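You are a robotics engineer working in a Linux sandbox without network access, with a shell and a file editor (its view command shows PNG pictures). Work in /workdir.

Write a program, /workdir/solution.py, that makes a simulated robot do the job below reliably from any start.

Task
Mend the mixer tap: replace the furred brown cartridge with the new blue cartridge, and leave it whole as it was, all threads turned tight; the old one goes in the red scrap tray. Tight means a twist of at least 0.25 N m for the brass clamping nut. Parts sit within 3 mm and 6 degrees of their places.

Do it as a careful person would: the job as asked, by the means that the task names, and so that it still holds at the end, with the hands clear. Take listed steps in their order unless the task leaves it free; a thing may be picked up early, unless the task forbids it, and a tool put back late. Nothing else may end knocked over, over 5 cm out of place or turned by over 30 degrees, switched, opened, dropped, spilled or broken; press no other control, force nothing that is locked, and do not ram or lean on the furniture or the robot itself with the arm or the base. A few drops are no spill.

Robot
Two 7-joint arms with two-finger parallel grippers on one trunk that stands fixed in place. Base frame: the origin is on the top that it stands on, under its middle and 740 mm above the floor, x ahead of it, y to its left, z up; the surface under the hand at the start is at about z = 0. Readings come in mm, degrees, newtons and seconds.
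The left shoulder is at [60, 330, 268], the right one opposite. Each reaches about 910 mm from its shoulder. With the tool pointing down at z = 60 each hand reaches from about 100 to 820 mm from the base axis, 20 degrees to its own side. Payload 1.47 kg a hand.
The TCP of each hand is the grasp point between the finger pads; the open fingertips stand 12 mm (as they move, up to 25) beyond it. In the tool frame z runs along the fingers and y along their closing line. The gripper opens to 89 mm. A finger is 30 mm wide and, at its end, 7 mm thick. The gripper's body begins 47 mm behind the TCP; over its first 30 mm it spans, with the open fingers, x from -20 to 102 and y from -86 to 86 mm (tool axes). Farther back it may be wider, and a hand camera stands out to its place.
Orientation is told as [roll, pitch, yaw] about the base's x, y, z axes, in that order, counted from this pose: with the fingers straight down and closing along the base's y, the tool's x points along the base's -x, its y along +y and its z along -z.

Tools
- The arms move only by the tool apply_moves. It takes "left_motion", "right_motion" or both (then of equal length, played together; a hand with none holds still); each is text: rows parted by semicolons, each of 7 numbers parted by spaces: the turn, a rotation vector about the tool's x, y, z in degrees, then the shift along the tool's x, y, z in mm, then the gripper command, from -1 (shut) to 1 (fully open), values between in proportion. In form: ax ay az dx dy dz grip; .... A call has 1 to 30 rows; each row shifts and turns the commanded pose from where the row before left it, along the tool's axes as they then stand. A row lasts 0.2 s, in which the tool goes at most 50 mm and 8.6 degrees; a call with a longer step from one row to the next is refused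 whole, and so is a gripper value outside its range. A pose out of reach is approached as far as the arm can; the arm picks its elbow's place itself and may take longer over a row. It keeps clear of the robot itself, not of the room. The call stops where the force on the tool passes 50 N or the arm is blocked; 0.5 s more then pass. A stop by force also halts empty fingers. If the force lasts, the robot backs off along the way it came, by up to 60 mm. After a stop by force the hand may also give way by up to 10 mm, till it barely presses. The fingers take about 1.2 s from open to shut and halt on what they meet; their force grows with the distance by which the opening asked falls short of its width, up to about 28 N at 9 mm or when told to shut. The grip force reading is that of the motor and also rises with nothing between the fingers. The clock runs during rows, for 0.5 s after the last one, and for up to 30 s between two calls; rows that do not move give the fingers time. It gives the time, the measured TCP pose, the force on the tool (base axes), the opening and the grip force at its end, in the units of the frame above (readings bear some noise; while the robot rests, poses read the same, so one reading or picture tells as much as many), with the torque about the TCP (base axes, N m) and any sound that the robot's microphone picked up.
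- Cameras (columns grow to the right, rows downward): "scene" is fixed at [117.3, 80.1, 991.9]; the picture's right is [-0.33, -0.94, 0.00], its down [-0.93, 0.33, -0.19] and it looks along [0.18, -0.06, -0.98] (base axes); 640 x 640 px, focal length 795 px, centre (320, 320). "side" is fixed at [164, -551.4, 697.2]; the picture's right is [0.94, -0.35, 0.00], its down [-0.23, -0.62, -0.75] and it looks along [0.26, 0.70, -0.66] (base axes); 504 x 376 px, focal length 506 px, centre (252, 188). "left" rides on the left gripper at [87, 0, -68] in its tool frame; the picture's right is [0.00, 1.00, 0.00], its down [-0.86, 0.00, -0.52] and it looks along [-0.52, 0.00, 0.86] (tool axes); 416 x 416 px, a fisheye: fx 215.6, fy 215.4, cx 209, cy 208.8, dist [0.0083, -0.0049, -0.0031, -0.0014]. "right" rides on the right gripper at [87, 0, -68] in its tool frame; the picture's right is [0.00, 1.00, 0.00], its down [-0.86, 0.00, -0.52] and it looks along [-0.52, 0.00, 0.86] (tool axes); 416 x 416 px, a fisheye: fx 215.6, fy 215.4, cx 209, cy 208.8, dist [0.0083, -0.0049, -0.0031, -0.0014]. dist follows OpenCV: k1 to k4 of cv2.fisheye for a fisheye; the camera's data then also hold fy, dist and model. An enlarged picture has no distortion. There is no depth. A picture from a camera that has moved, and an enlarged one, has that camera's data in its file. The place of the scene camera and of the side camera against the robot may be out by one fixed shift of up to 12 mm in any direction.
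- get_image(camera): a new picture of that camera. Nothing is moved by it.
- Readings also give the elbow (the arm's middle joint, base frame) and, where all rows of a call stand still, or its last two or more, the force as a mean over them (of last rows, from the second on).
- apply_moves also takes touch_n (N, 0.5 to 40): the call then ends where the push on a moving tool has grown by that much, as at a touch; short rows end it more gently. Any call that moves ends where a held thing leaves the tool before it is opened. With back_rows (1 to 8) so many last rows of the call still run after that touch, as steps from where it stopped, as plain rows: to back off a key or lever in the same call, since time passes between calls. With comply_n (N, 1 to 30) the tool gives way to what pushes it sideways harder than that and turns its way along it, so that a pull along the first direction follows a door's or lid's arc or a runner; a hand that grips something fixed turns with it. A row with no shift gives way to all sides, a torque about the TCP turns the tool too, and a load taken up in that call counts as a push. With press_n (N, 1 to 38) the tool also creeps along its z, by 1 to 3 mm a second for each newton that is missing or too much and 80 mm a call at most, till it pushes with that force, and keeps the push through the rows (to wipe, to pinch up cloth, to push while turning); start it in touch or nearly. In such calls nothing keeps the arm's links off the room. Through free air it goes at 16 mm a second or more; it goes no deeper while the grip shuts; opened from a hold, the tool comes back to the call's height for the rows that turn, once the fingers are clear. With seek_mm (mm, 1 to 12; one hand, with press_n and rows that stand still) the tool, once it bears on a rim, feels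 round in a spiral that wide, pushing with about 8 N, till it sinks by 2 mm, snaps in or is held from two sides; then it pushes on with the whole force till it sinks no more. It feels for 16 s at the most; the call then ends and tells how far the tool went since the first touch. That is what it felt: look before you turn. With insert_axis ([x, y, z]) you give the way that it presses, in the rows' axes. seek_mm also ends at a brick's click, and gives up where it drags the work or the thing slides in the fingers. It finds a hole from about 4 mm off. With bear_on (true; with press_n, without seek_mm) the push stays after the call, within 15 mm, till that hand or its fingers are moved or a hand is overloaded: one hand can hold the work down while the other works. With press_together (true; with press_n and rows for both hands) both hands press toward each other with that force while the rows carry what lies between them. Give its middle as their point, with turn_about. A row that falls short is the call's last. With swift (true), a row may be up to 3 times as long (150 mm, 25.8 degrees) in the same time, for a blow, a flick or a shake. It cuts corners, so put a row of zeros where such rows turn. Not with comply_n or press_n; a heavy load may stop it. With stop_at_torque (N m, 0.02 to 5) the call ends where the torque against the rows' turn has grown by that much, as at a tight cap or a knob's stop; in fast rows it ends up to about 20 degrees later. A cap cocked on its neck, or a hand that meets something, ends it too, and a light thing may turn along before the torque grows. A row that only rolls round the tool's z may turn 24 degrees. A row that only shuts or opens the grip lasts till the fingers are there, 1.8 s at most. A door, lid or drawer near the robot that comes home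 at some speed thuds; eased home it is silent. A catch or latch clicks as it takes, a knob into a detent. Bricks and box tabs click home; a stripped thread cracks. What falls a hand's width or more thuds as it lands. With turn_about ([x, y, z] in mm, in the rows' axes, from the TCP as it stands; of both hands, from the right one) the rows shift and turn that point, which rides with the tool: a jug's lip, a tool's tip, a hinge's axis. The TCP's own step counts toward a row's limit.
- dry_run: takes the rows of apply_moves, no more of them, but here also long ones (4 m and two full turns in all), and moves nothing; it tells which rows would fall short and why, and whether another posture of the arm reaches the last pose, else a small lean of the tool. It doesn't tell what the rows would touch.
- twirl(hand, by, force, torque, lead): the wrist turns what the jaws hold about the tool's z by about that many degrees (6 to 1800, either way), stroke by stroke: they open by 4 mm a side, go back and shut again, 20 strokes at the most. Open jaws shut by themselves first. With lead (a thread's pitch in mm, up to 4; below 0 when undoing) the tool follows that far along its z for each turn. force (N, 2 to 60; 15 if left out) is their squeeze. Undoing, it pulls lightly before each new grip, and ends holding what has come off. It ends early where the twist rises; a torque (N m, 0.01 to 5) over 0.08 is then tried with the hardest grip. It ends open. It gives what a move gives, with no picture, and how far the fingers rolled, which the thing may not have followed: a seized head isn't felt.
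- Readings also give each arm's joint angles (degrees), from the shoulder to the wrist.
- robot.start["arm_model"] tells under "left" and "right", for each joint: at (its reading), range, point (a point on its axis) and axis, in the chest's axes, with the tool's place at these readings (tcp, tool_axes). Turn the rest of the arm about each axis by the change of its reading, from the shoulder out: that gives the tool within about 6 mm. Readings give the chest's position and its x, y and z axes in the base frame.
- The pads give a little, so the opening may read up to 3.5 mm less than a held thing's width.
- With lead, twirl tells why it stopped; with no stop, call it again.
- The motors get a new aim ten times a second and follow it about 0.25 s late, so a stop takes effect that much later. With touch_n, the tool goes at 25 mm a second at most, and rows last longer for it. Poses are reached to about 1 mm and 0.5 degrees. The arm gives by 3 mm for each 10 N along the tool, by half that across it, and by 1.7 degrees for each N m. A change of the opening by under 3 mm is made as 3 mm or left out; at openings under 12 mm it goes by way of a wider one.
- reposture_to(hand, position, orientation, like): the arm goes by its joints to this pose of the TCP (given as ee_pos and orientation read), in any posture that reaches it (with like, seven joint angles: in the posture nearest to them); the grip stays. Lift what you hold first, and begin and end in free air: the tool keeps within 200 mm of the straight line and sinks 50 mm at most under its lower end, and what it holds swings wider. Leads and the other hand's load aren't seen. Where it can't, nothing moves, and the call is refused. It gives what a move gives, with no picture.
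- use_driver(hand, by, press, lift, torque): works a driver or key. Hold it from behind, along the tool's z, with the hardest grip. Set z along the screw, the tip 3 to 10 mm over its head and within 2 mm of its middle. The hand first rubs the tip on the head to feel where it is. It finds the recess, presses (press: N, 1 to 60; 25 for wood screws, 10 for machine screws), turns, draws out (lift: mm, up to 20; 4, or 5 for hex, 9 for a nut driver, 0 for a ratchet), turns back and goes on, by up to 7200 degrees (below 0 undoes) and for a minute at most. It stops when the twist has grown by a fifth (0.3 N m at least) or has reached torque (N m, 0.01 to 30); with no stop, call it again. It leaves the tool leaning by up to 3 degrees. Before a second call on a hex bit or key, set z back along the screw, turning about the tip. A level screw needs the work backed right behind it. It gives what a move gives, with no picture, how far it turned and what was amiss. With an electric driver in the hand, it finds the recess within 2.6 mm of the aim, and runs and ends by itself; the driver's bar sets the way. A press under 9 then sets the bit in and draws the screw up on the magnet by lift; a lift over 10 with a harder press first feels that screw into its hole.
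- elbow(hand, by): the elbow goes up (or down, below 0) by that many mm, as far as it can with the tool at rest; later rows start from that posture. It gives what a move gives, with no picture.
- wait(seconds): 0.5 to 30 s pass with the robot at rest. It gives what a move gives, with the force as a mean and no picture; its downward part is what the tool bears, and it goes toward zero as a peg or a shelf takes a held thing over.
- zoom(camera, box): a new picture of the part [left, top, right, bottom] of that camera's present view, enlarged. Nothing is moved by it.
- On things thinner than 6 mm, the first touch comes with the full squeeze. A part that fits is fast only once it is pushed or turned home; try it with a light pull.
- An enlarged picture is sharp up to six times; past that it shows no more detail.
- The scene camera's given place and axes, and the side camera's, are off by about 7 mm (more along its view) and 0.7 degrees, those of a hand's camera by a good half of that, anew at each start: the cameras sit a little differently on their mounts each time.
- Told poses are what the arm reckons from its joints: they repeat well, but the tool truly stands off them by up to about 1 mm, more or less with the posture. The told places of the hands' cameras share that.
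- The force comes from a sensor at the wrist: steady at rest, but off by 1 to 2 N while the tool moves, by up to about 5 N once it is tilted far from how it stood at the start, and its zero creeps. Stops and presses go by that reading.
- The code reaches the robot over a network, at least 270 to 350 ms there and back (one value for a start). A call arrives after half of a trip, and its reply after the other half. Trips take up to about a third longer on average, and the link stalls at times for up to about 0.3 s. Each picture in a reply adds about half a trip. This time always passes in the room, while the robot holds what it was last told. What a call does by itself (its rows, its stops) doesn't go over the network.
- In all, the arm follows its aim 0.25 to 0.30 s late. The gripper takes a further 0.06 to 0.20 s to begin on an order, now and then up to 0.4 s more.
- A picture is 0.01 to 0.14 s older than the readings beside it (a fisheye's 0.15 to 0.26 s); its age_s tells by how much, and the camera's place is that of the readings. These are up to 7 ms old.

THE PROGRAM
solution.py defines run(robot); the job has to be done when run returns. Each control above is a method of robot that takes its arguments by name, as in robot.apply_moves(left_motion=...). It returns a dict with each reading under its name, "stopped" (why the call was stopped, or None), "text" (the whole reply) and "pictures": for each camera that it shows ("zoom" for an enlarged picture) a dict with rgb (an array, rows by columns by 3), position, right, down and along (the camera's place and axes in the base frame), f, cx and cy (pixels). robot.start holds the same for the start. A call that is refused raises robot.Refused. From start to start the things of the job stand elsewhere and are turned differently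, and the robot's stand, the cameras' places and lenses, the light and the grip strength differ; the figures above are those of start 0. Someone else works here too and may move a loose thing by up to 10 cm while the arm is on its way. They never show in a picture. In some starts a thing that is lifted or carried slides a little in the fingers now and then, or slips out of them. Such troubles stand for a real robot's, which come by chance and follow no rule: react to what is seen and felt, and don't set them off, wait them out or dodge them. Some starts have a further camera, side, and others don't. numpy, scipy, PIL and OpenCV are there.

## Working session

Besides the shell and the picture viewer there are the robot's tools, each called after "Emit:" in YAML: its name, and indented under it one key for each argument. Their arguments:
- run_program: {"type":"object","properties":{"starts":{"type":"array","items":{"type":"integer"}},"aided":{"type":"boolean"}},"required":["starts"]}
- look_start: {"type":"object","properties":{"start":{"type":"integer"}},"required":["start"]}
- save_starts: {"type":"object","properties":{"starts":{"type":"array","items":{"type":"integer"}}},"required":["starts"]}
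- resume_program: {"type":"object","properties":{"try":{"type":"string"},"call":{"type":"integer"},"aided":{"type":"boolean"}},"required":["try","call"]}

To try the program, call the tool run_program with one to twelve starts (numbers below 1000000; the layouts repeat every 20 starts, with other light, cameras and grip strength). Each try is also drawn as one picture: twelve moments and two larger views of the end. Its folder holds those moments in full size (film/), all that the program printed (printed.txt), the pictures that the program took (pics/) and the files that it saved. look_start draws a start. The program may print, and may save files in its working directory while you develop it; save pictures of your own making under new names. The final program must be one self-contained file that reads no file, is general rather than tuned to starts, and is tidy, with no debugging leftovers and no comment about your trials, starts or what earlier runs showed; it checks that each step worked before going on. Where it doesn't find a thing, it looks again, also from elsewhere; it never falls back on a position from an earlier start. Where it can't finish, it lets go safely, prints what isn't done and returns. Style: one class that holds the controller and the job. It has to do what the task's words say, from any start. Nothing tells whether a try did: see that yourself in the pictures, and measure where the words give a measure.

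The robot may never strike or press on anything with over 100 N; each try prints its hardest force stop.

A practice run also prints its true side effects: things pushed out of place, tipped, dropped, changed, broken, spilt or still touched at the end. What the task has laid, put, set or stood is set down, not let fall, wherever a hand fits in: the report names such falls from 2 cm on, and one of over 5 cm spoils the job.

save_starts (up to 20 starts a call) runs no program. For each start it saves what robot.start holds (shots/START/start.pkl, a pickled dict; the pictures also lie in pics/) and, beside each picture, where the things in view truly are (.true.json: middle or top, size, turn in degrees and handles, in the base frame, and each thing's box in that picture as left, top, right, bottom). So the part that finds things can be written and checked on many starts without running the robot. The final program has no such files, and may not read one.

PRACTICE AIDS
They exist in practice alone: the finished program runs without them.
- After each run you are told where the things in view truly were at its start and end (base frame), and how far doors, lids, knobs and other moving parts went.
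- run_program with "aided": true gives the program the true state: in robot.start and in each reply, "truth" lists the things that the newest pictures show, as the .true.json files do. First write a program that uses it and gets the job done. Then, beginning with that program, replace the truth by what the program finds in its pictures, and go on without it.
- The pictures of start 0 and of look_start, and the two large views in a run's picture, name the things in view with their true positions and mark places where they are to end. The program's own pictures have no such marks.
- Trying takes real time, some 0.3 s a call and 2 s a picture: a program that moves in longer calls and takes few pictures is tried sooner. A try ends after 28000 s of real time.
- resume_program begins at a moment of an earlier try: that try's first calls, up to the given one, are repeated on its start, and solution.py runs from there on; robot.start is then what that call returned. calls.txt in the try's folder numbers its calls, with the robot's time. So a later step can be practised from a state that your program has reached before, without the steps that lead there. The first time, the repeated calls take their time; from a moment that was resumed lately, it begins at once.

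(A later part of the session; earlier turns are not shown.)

View /workdir/runs/035_start208/film.png

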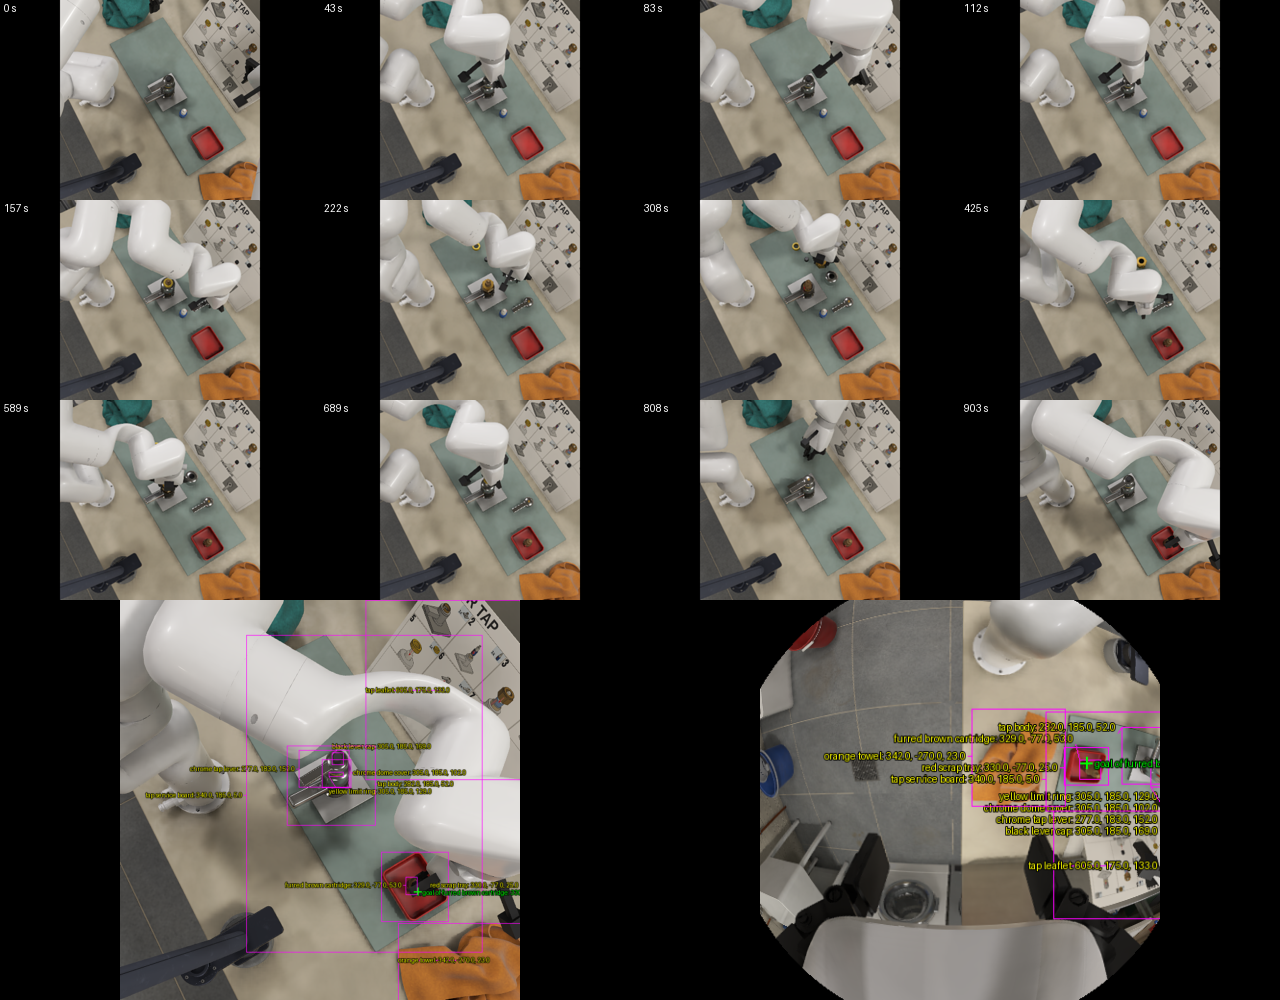

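Emit:
run_program:
  starts: [211,212,213,214,215,216,217,218,4023,5037,77119,90104]

```text
start 211: the program ran to its end; ended at 762 s after 420 calls; force stops 0; side effects: none; picture: runs/036_start211/film.png
truly, at the start (base frame, mm): new blue cartridge middle [258.0, 25.0, 49.0], turned -117.0 degrees; yellow limit ring middle [305.0, 135.0, 129.0], turned -90.0 degrees; chrome dome cover middle [305.0, 135.0, 102.0], turned -90.0 degrees; chrome tap lever middle [276.0, 135.0, 152.0], turned -90.0 degrees; black lever cap middle [305.0, 135.0, 169.0], turned -90.0 degrees; red scrap tray top [330.0, -127.0, 14.0], turned -90.0 degrees; red scrap tray middle [330.0, -127.0, 25.0], turned -90.0 degrees; tap leaflet middle [600.0, 165.0, 133.0], turned -90.0 degrees; tap body middle [281.0, 135.0, 52.0], turned -90.0 degrees; tap service board middle [340.0, 135.0, 5.0], turned -90.0 degrees; orange towel middle [342.0, -320.0, 23.0], its own corners [[318.0, -364.0, 3.0], [451.0, -435.0, 11.0], [455.0, -369.0, 25.0], [205.0, -308.0, 3.0]], 26% lying open
truly, at the end (base frame, mm): new blue cartridge middle [303.0, 134.0, 113.0], turned -91.0 degrees; yellow limit ring middle [305.0, 134.0, 129.0], turned -90.0 degrees; chrome dome cover middle [305.0, 134.0, 102.0], turned -91.0 degrees; chrome tap lever middle [276.0, 134.0, 153.0], turned -89.0 degrees; black lever cap middle [305.0, 134.0, 169.0], turned -91.0 degrees; furred brown cartridge middle [329.0, -128.0, 53.0], turned -67.0 degrees; red scrap tray top [330.0, -127.0, 14.0], turned -90.0 degrees; red scrap tray middle [330.0, -127.0, 25.0], turned -90.0 degrees; orange towel middle [342.0, -320.0, 23.0], its own corners [[318.0, -364.0, 3.0], [451.0, -435.0, 11.0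], [455.0, -369.0, 25.0], [205.0, -308.0, 3.0]], 26% lying open; tap body middle [282.0, 135.0, 52.0], turned -90.0 degrees; tap service board middle [340.0, 135.0, 5.0], turned -90.0 degrees
The tap is mended and the old cartridge is in the tray.

start 212: the program ran to its end; ended at 751 s after 410 calls; force stops 0; side effects: none; picture: runs/036_start212/film.png
truly, at the start (base frame, mm): new blue cartridge middle [210.0, -12.0, 49.0], turned 117.0 degrees; yellow limit ring middle [305.0, 135.0, 129.0], turned -90.0 degrees; chrome dome cover middle [305.0, 135.0, 102.0], turned -90.0 degrees; chrome tap lever middle [276.0, 135.0, 152.0], turned -90.0 degrees; black lever cap middle [305.0, 135.0, 169.0], turned -90.0 degrees; red scrap tray top [330.0, -127.0, 14.0], turned -90.0 degrees; red scrap tray middle [330.0, -127.0, 25.0], turned -90.0 degrees; tap body middle [281.0, 135.0, 52.0], turned -90.0 degrees; tap service board middle [340.0, 135.0, 5.0], turned -90.0 degrees; tap leaflet middle [607.0, 120.0, 133.0], turned -92.0 degrees; orange towel middle [342.0, -319.0, 23.0], its own corners [[318.0, -363.0, 3.0], [451.0, -435.0, 11.0], [455.0, -369.0, 25.0], [205.0, -308.0, 3.0]], 26% lying open
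truly, at the end (base frame, mm): new blue cartridge middle [304.0, 134.0, 113.0], turned -90.0 degrees; yellow limit ring middle [305.0, 134.0, 129.0], turned -88.0 degrees; chrome dome cover middle [305.0, 135.0, 102.0], turned -90.0 degrees; chrome tap lever middle [277.0, 134.0, 152.0], turned -89.0 degrees; black lever cap middle [305.0, 135.0, 169.0], turned -86.0 degrees; furred brown cartridge middle [330.0, -128.0, 53.0], turned -75.0 degrees; red scrap tray top [330.0, -127.0, 14.0], turned -90.0 degrees; red scrap tray middle [330.0, -127.0, 25.0], turned -90.0 degrees; orange towel middle [342.0, -319.0, 23.0], its own corners [[318.0, -363.0, 3.0], [451.0, -435.0, 11.0], [455.0, -369.0, 25.0], [205.0, -308.0, 3.0]], 26% lying open; tap body middle [282.0, 135.0, 52.0], turned -90.0 degrees; tap service board middle [340.0, 135.0, 5.0], turned -90.0 degrees; tap leaflet middle [607.0, 120.0, 133.0], turned -92.0 degrees
The tap is mended and the old cartridge is in the tray.

start 213: the program ran to its end; ended at 1104 s after 592 calls; force stops 0; side effects: none; picture: runs/036_start213/film.png
truly, at the start (base frame, mm): new blue cartridge middle [307.0, 35.0, 49.0], turned 30.0 degrees; yellow limit ring middle [305.0, 135.0, 129.0], turned -90.0 degrees; chrome dome cover middle [305.0, 135.0, 102.0], turned -90.0 degrees; chrome tap lever middle [276.0, 135.0, 152.0], turned -90.0 degrees; black lever cap middle [305.0, 135.0, 169.0], turned -90.0 degrees; red scrap tray top [300.0, -120.0, 14.0], turned -34.0 degrees; tap leaflet middle [598.0, 172.0, 133.0], turned -90.0 degrees; tap body middle [281.0, 135.0, 52.0], turned -90.0 degrees; tap service board middle [340.0, 135.0, 5.0], turned -90.0 degrees; red scrap tray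 middle [300.0, -120.0, 25.0], turned -34.0 degrees
truly, at the end (base frame, mm): new blue cartridge middle [303.0, 134.0, 113.0], turned -91.0 degrees; yellow limit ring middle [304.0, 135.0, 129.0], turned -92.0 degrees; chrome dome cover middle [305.0, 135.0, 102.0], turned -90.0 degrees; chrome tap lever middle [276.0, 135.0, 152.0], turned -90.0 degrees; black lever cap middle [305.0, 135.0, 169.0], turned 22.0 degrees; furred brown cartridge middle [298.0, -120.0, 53.0], turned -75.0 degrees; red scrap tray top [300.0, -120.0, 14.0], turned -34.0 degrees; red scrap tray middle [300.0, -120.0, 25.0], turned -34.0 degrees; orange towel middle [342.0, -320.0, 23.0], its own corners [[318.0, -364.0, 3.0], [451.0, -435.0, 11.0], [455.0, -369.0, 25.0], [205.0, -308.0, 3.0]], 26% lying open; tap body middle [281.0, 135.0, 52.0], turned -90.0 degrees; tap service board middle [340.0, 135.0, 5.0], turned -90.0 degrees
Trying again: the lever cap slipped out of the fingers.
The tap is mended and the old cartridge is in the tray.

start 214: the program ran to its end; ended at 778 s after 420 calls; force stops 0; side effects: none; picture: runs/036_start214/film.png
truly, at the start (base frame, mm): new blue cartridge middle [294.0, 35.0, 49.0], turned -153.0 degrees; yellow limit ring middle [305.0, 135.0, 129.0], turned -90.0 degrees; chrome dome cover middle [305.0, 135.0, 102.0], turned -90.0 degrees; chrome tap lever middle [276.0, 135.0, 152.0], turned -90.0 degrees; black lever cap middle [305.0, 135.0, 169.0], turned -90.0 degrees; red scrap tray top [330.0, -127.0, 14.0], turned -90.0 degrees; tap leaflet middle [610.0, 104.0, 133.0], turned -89.0 degrees; tap body middle [281.0, 135.0, 52.0], turned -90.0 degrees; red scrap tray middle [330.0, -127.0,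 25.0], turned -90.0 degrees; tap service board middle [340.0, 135.0, 5.0], turned -90.0 degrees; teal work t-shirt middle [361.0, 594.0, 46.0], its own corners (two of the hem, then the upper outer ends) [[404.0, 692.0, 2.0], [385.0, 660.0, 1.0], [321.0, 690.0, 31.0], [336.0, 690.0, 4.0]], the middle of its top edge [339.0, 535.0, 79.0], 12% lying open
truly, at the end (base frame, mm): new blue cartridge middle [303.0, 134.0, 113.0], turned -90.0 degrees; yellow limit ring middle [305.0, 134.0, 129.0], turned -90.0 degrees; chrome dome cover middle [305.0, 135.0, 102.0], turned -90.0 degrees; chrome tap lever middle [276.0, 135.0, 152.0], turned -91.0 degrees; black lever cap middle [305.0, 135.0, 169.0], turned -94.0 degrees; furred brown cartridge middle [328.0, -127.0, 53.0], turned -76.0 degrees; red scrap tray top [330.0, -127.0, 14.0], turned -90.0 degrees; red scrap tray middle [330.0, -127.0, 25.0], turned -90.0 degrees; orange towel middle [342.0, -320.0, 23.0], its own corners [[318.0, -364.0, 3.0], [451.0, -435.0, 11.0], [455.0, -369.0, 25.0], [205.0, -308.0, 3.0]], 26% lying open; tap body middle [281.0, 135.0, 52.0], turned -90.0 degrees; tap service board middle [340.0, 135.0, 5.0], turned -90.0 degrees; tap leaflet middle [610.0, 104.0, 133.0], turned -89.0 degrees
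The tap is mended and the old cartridge is in the tray.

start 215: the program ran to its end; ended at 729 s after 426 calls; force stops 0; side effects: none; picture: runs/036_start215/film.png
truly, at the start (base frame, mm): new blue cartridge middle [203.0, -11.0, 49.0], turned -46.0 degrees; yellow limit ring middle [305.0, 185.0, 129.0], turned -90.0 degrees; chrome dome cover middle [305.0, 185.0, 102.0], turned -90.0 degrees; chrome tap lever middle [276.0, 185.0, 152.0], turned -90.0 degrees; black lever cap middle [305.0, 185.0, 169.0], turned -90.0 degrees; red scrap tray top [330.0, -77.0, 14.0], turned -90.0 degrees; red scrap tray middle [330.0, -77.0, 25.0], turned -90.0 degrees; tap body middle [281.0, 185.0, 52.0], turned -90.0 degrees; orange towel middle [342.0, -269.0, 23.0], its own corners [[318.0, -313.0, 3.0], [451.0, -385.0, 11.0], [455.0, -319.0, 25.0], [205.0, -258.0, 3.0]], 26% lying open; tap service board middle [340.0, 185.0, 5.0], turned -90.0 degrees; tap leaflet middle [614.0, 197.0, 133.0], turned -89.0 degrees
truly, at the end (base frame, mm): new blue cartridge middle [302.0, 185.0, 113.0], turned -92.0 degrees; yellow limit ring middle [305.0, 185.0, 129.0], turned -103.0 degrees; chrome dome cover middle [304.0, 185.0, 102.0], turned -90.0 degrees; chrome tap lever middle [276.0, 186.0, 152.0], turned -91.0 degrees; black lever cap middle [304.0, 185.0, 169.0], turned -73.0 degrees; furred brown cartridge middle [330.0, -77.0, 53.0], turned -74.0 degrees; red scrap tray top [330.0, -77.0, 14.0], turned -90.0 degrees; red scrap tray middle [330.0, -77.0, 25.0], turned -90.0 degrees; orange towel middle [342.0, -269.0, 23.0], its own corners [[318.0, -313.0, 3.0], [451.0, -385.0, 11.0], [455.0, -319.0, 25.0], [205.0, -258.0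, 3.0]], 26% lying open; tap body middle [281.0, 185.0, 52.0], turned -91.0 degrees; tap service board middle [340.0, 185.0, 5.0], turned -90.0 degrees; tap leaflet middle [614.0, 197.0, 133.0], turned -89.0 degrees
The tap is mended and the old cartridge is in the tray.

start 216: the program ran to its end; ended at 761 s after 434 calls; force stops 0; side effects: none; picture: runs/036_start216/film.png
truly, at the start (base frame, mm): new blue cartridge middle [279.0, 16.0, 49.0], turned 100.0 degrees; yellow limit ring middle [305.0, 135.0, 129.0], turned -90.0 degrees; chrome dome cover middle [305.0, 135.0, 102.0], turned -90.0 degrees; chrome tap lever middle [276.0, 135.0, 152.0], turned -90.0 degrees; black lever cap middle [305.0, 135.0, 169.0], turned -90.0 degrees; red scrap tray top [330.0, -127.0, 14.0], turned -90.0 degrees; tap body middle [281.0, 135.0, 52.0], turned -90.0 degrees; red scrap tray middle [330.0, -127.0, 25.0], turned -90.0 degrees; tap service board middle [340.0, 135.0, 5.0], turned -90.0 degrees; tap leaflet middle [610.0, 150.0, 133.0], turned -90.0 degrees; teal work t-shirt middle [361.0, 594.0, 46.0], its own corners (two of the hem, then the upper outer ends) [[404.0, 692.0, 2.0], [385.0, 660.0, 1.0], [321.0, 691.0, 31.0], [335.0, 690.0, 4.0]], the middle of its top edge [339.0, 535.0, 79.0], 12% lying open; orange towel middle [342.0, -319.0, 23.0], its own corners [[318.0, -363.0, 3.0], [451.0, -435.0, 11.0], [455.0, -369.0, 25.0], [205.0, -308.0, 3.0]], 26% lying open
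truly, at the end (base frame, mm): new blue cartridge middle [303.0, 135.0, 113.0], turned -91.0 degrees; yellow limit ring middle [304.0, 135.0, 129.0], turned -90.0 degrees; chrome dome cover middle [305.0, 135.0, 102.0], turned -91.0 degrees; chrome tap lever middle [277.0, 135.0, 152.0], turned -90.0 degrees; black lever cap middle [305.0, 135.0, 169.0], turned -90.0 degrees; furred brown cartridge middle [329.0, -127.0, 53.0], turned -75.0 degrees; red scrap tray top [330.0, -127.0, 14.0], turned -90.0 degrees; red scrap tray middle [330.0, -127.0, 25.0], turned -90.0 degrees; orange towel middle [342.0, -319.0, 23.0], its own corners [[318.0, -363.0, 3.0], [451.0, -435.0, 11.0], [455.0, -369.0, 25.0], [205.0, -308.0, 3.0]], 26% lying open; tap body middle [281.0, 135.0, 52.0], turned -90.0 degrees; tap service board middle [340.0, 135.0, 5.0], turned -90.0 degrees; tap leaflet middle [610.0, 150.0, 133.0], turned -90.0 degrees
The tap is mended and the old cartridge is in the tray.

start 217: the program ran to its end; ended at 755 s after 422 calls; force stops 0; side effects: none; picture: runs/036_start217/film.png
truly, at the start (base frame, mm): new blue cartridge middle [269.0, -32.0, 49.0], turned -108.0 degrees; yellow limit ring middle [255.0, 85.0, 129.0], turned -90.0 degrees; chrome dome cover middle [255.0, 85.0, 102.0], turned -90.0 degrees; chrome tap lever middle [226.0, 85.0, 152.0], turned -90.0 degrees; black lever cap middle [255.0, 85.0, 169.0], turned -90.0 degrees; red scrap tray top [128.0, -73.0, 11.0], turned -100.0 degrees; tap leaflet middle [557.0, 58.0, 133.0], turned -89.0 degrees; tap body middle [231.0, 85.0, 52.0], turned -90.0 degrees; tap service board middle [290.0, 85.0, 5.0], turned -90.0 degrees; teal work t-shirt middle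 [311.0, 544.0, 46.0], its own corners (two of the hem, then the upper outer ends) [[354.0, 642.0, 2.0], [335.0, 610.0, 1.0], [271.0, 641.0, 31.0], [285.0, 640.0, 4.0]], the middle of its top edge [289.0, 485.0, 79.0], 12% lying open
truly, at the end (base frame, mm): new blue cartridge middle [254.0, 85.0, 113.0], turned -89.0 degrees; yellow limit ring middle [255.0, 85.0, 129.0], turned -90.0 degrees; chrome dome cover middle [255.0, 85.0, 102.0], turned -88.0 degrees; chrome tap lever middle [227.0, 85.0, 152.0], turned -89.0 degrees; black lever cap middle [255.0, 85.0, 169.0], turned -84.0 degrees; furred brown cartridge middle [117.0, -75.0, 49.0], turned -88.0 degrees; red scrap tray top [128.0, -73.0, 11.0], turned -100.0 degrees; red scrap tray middle [126.0, -73.0, 22.0], turned -100.0 degrees; tap body middle [232.0, 85.0, 52.0], turned -90.0 degrees; tap service board middle [290.0, 85.0, 5.0], turned -90.0 degrees; orange towel middle [292.0, -369.0, 23.0], its own corners [[268.0, -413.0, 3.0], [401.0, -485.0, 11.0], [405.0, -419.0, 25.0], [155.0, -358.0, 3.0]], 26% lying open
The tap is mended and the old cartridge is in the tray.

start 218: the program ran to its end; ended at 842 s after 468 calls; force stops 0; side effects: none; picture: runs/036_start218/film.png
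truly, at the start (base frame, mm): new blue cartridge middle [241.0, -113.0, 49.0], turned 75.0 degrees; yellow limit ring middle [305.0, 135.0, 129.0], turned -90.0 degrees; chrome dome cover middle [305.0, 135.0, 102.0], turned -90.0 degrees; chrome tap lever middle [276.0, 135.0, 152.0], turned -90.0 degrees; black lever cap middle [305.0, 135.0, 169.0], turned -90.0 degrees; red scrap tray top [330.0, -127.0, 14.0], turned -90.0 degrees; tap body middle [281.0, 135.0, 52.0], turned -90.0 degrees; tap service board middle [340.0, 135.0, 5.0], turned -90.0 degrees; red scrap tray middle [330.0, -127.0, 25.0], turned -90.0 degrees; tap leaflet middle [605.0, 79.0, 133.0], turned -92.0 degrees
truly, at the end (base frame, mm): new blue cartridge middle [304.0, 135.0, 113.0], turned -90.0 degrees; yellow limit ring middle [305.0, 135.0, 129.0], turned -105.0 degrees; chrome dome cover middle [305.0, 135.0, 102.0], turned -89.0 degrees; chrome tap lever middle [277.0, 135.0, 152.0], turned -90.0 degrees; black lever cap middle [305.0, 135.0, 169.0], turned -93.0 degrees; furred brown cartridge middle [329.0, -129.0, 53.0], turned -74.0 degrees; red scrap tray top [330.0, -127.0, 14.0], turned -90.0 degrees; red scrap tray middle [330.0, -127.0, 25.0], turned -90.0 degrees; orange towel middle [342.0, -319.0, 23.0], its own corners [[318.0, -363.0, 3.0], [451.0, -435.0, 11.0], [455.0, -369.0, 25.0], [205.0, -308.0, 3.0]], 26% lying open; tap body middle [282.0, 135.0, 52.0], turned -90.0 degrees; tap service board middle [340.0, 135.0, 5.0], turned -90.0 degrees; tap leaflet middle [605.0, 79.0, 133.0], turned -92.0 degrees
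Trying again: the fingers missed the limit ring.
The tap is mended and the old cartridge is in the tray.

start 4023: the program ran to its end; ended at 780 s after 426 calls; force stops 0; side effects: none; picture: runs/036_start4023/film.png
truly, at the start (base frame, mm): new blue cartridge middle [245.0, -106.0, 49.0], turned 60.0 degrees; yellow limit ring middle [255.0, 85.0, 129.0], turned -90.0 degrees; chrome dome cover middle [255.0, 85.0, 102.0], turned -90.0 degrees; chrome tap lever middle [226.0, 85.0, 152.0], turned -90.0 degrees; black lever cap middle [255.0, 85.0, 169.0], turned -90.0 degrees; red scrap tray top [121.0, -68.0, 11.0], turned 75.0 degrees; tap body middle [231.0, 85.0, 52.0], turned -90.0 degrees; tap service board middle [290.0, 85.0, 5.0], turned -90.0 degrees; tap leaflet middle [549.0, 64.0, 133.0], turned -92.0 degrees
truly, at the end (base frame, mm): new blue cartridge middle [253.0, 85.0, 113.0], turned -91.0 degrees; yellow limit ring middle [254.0, 85.0, 129.0], turned -91.0 degrees; chrome dome cover middle [255.0, 85.0, 102.0], turned -89.0 degrees; chrome tap lever middle [226.0, 85.0, 152.0], turned -91.0 degrees; black lever cap middle [255.0, 85.0, 169.0], turned -93.0 degrees; furred brown cartridge middle [112.0, -68.0, 49.0], turned -80.0 degrees; red scrap tray top [120.0, -68.0, 11.0], turned 75.0 degrees; red scrap tray middle [119.0, -68.0, 21.0], turned 75.0 degrees; tap body middle [231.0, 85.0, 52.0], turned -90.0 degrees; tap service board middle [290.0, 85.0, 5.0], turned -90.0 degrees; orange towel middle [292.0, -369.0, 23.0], its own corners [[268.0, -413.0, 3.0], [401.0, -485.0, 11.0], [405.0, -419.0, 25.0], [155.0, -358.0, 3.0]], 26% lying open
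The tap is mended and the old cartridge is in the tray.

start 5037: the program ran to its end; ended at 799 s after 435 calls; force stops 0; side effects: none; picture: runs/036_start5037/film.png
truly, at the start (base frame, mm): new blue cartridge middle [269.0, -32.0, 49.0], turned -108.0 degrees; yellow limit ring middle [255.0, 85.0, 129.0], turned -90.0 degrees; chrome dome cover middle [255.0, 85.0, 102.0], turned -90.0 degrees; chrome tap lever middle [226.0, 85.0, 152.0], turned -90.0 degrees; black lever cap middle [255.0, 85.0, 169.0], turned -90.0 degrees; red scrap tray top [128.0, -73.0, 11.0], turned -100.0 degrees; tap leaflet middle [557.0, 57.0, 133.0], turned -89.0 degrees; tap body middle [231.0, 85.0, 52.0], turned -90.0 degrees; tap service board middle [290.0, 85.0, 5.0], turned -90.0 degrees
truly, at the end (base frame, mm): new blue cartridge middle [252.0, 84.0, 113.0], turned -93.0 degrees; yellow limit ring middle [253.0, 84.0, 129.0], turned -92.0 degrees; chrome dome cover middle [254.0, 84.0, 102.0], turned -92.0 degrees; chrome tap lever middle [225.0, 85.0, 152.0], turned -92.0 degrees; black lever cap middle [254.0, 84.0, 169.0], turned -92.0 degrees; furred brown cartridge middle [114.0, -74.0, 49.0], turned -70.0 degrees; red scrap tray top [127.0, -73.0, 11.0], turned -99.0 degrees; red scrap tray middle [126.0, -73.0, 22.0], turned -99.0 degrees; tap body middle [230.0, 85.0, 52.0], turned -93.0 degrees; tap service board middle [290.0, 85.0, 5.0], turned -90.0 degrees; orange towel middle [292.0, -370.0, 23.0], its own corners [[268.0, -414.0, 3.0], [401.0, -485.0, 11.0], [405.0, -419.0, 25.0], [155.0, -358.0, 3.0]], 26% lying open
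The tap is mended and the old cartridge is in the tray.

start 77119: the program ran to its end; ended at 1017 s after 548 calls; force stops 0; side effects: none; picture: runs/036_start77119/film.png
truly, at the start (base frame, mm): new blue cartridge middle [132.0, 31.0, 16.0], turned 90.0 degrees; yellow limit ring middle [305.0, 135.0, 129.0], turned -90.0 degrees; chrome dome cover middle [305.0, 135.0, 102.0], turned -90.0 degrees; chrome tap lever middle [276.0, 135.0, 152.0], turned -90.0 degrees; black lever cap middle [305.0, 135.0, 169.0], turned -90.0 degrees; red scrap tray top [326.0, -91.0, 14.0], turned -105.0 degrees; red scrap tray middle [326.0, -91.0, 25.0], turned -105.0 degrees; tap body middle [281.0, 135.0, 52.0], turned -90.0 degrees; tap service board middle [340.0, 135.0, 5.0], turned -90.0 degrees; orange towel middle [342.0, -320.0, 23.0], its own corners [[318.0, -364.0, 3.0], [451.0, -435.0, 11.0], [455.0, -369.0, 25.0], [205.0, -308.0, 3.0]], 26% lying open; tap leaflet middle [608.0, 218.0, 133.0], turned -93.0 degrees
truly, at the end (base frame, mm): new blue cartridge middle [303.0, 135.0, 113.0], turned -91.0 degrees; yellow limit ring middle [305.0, 135.0, 129.0], turned -80.0 degrees; chrome dome cover middle [305.0, 135.0, 102.0], turned -87.0 degrees; chrome tap lever middle [276.0, 135.0, 152.0], turned -90.0 degrees; black lever cap middle [305.0, 135.0, 169.0], turned -143.0 degrees; furred brown cartridge middle [325.0, -91.0, 53.0], turned -67.0 degrees; red scrap tray top [326.0, -91.0, 14.0], turned -105.0 degrees; red scrap tray middle [326.0, -91.0, 25.0], turned -105.0 degrees; tap body middle [281.0, 135.0, 52.0], turned -91.0 degrees; orange towel middle [342.0, -320.0, 23.0], its own corners [[318.0, -364.0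, 3.0], [451.0, -435.0, 11.0], [455.0, -369.0, 25.0], [205.0, -308.0, 3.0]], 26% lying open; tap service board middle [340.0, 135.0, 5.0], turned -90.0 degrees
Trying again: the lever slipped out of the fingers.
Trying again: the lever cap slipped out of the fingers.
The tap is mended and the old cartridge is in the tray.

start 90104: the program ran to its end; ended at 761 s after 422 calls; force stops 0; side effects: none; picture: runs/036_start90104/film.png
truly, at the start (base frame, mm): new blue cartridge middle [182.0, 6.0, 39.0], turned -13.0 degrees; yellow limit ring middle [305.0, 135.0, 129.0], turned -90.0 degrees; chrome dome cover middle [305.0, 135.0, 102.0], turned -90.0 degrees; chrome tap lever middle [276.0, 135.0, 152.0], turned -90.0 degrees; black lever cap middle [305.0, 135.0, 169.0], turned -90.0 degrees; red scrap tray top [312.0, -99.0, 14.0], turned 180.0 degrees; red scrap tray middle [312.0, -99.0, 25.0], turned 180.0 degrees; tap body middle [281.0, 135.0, 52.0], turned -90.0 degrees; tap service board middle [340.0, 135.0, 5.0], turned -90.0 degrees; tap leaflet middle [609.0, 151.0, 133.0], turned -92.0 degrees; teal work t-shirt middle [361.0, 594.0, 46.0], its own corners (two of the hem, then the upper outer ends) [[404.0, 692.0, 2.0], [385.0, 660.0, 1.0], [321.0, 690.0, 31.0], [336.0, 690.0, 4.0]], the middle of its top edge [339.0, 535.0, 79.0], 12% lying open; orange towel middle [342.0, -320.0, 23.0], its own corners [[318.0, -364.0, 3.0], [451.0, -435.0, 11.0], [455.0, -369.0, 25.0], [205.0, -308.0, 3.0]], 26% lying open
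truly, at the end (base frame, mm): new blue cartridge middle [303.0, 135.0, 113.0], turned -91.0 degrees; yellow limit ring middle [305.0, 136.0, 129.0], turned -90.0 degrees; chrome dome cover middle [305.0, 135.0, 102.0], turned -92.0 degrees; chrome tap lever middle [277.0, 135.0, 152.0], turned -90.0 degrees; black lever cap middle [305.0, 135.0, 169.0], turned -89.0 degrees; furred brown cartridge middle [312.0, -99.0, 53.0], turned -76.0 degrees; red scrap tray top [312.0, -99.0, 14.0], turned 180.0 degrees; red scrap tray middle [312.0, -99.0, 25.0], turned 180.0 degrees; orange towel middle [342.0, -320.0, 23.0], its own corners [[318.0, -364.0, 3.0], [451.0, -435.0, 11.0], [455.0, -369.0, 25.0], [205.0, -308.0, 3.0]], 26% lying open; tap body middle [281.0, 135.0, 52.0], turned -90.0 degrees; tap service board middle [340.0, 135.0, 5.0], turned -90.0 degrees; tap leaflet middle [609.0, 151.0, 133.0], turned -92.0 degrees
The tap is mended and the old cartridge is in the tray.
```

```bash
cd /workdir; md5sum solution.py src/final_v2.py runs/035_start200/solution.py runs/036_start213/solution.py; grep -c "Trying again" runs/03[56]_*/printed.txt | grep -v ':0'; cat runs/03[56]_*/printed.txt | sort | uniq -c; echo; grep -h "misfit lever" runs/03[234]_*/log.txt | awk '{print $6,$7}' | sort | uniq -c; echo; for d in runs/03[234]_*; do awk '/put_on lever/{f=1} /put_on cap/{f=0} f' $d/log.txt | grep -c snap; done | sort | uniq -c; echo; grep -l "misfit lever.*138" runs/03*/log.txt
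```

```text
fec3ddeda523a9d8826358867493b9a0  solution.py
fec3ddeda523a9d8826358867493b9a0  src/final_v2.py
fec3ddeda523a9d8826358867493b9a0  runs/035_start200/solution.py
fec3ddeda523a9d8826358867493b9a0  runs/036_start213/solution.py
runs/035_start206/printed.txt:1
runs/035_start208/printed.txt:2
runs/036_start213/printed.txt:1
runs/036_start218/printed.txt:1
runs/036_start77119/printed.txt:2
     24 The tap is mended and the old cartridge is in the tray.
      2 Trying again: the fingers missed the limit ring.
      3 Trying again: the lever cap slipped out of the fingers.
      1 Trying again: the lever slipped out of the fingers.
      1 Trying again: the new cartridge slipped out of the fingers.

     33 [137.0, 168.0]
      3 [138.0, 169.0]

     36 1

runs/032_start123/log.txt
runs/032_start130/log.txt
runs/034_start152/log.txt
```

View /workdir/runs/036_start213/film.png

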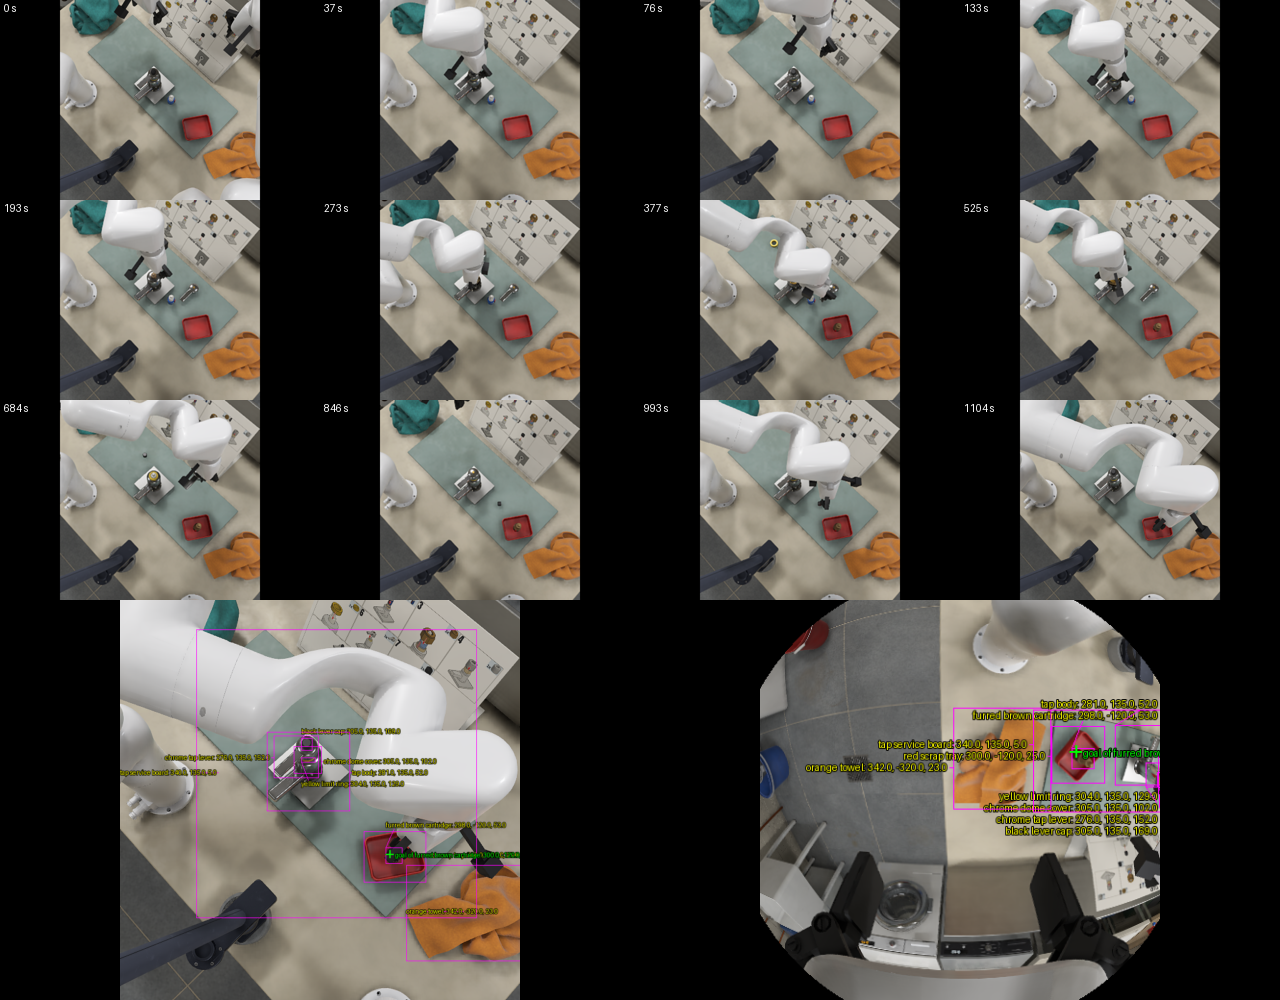

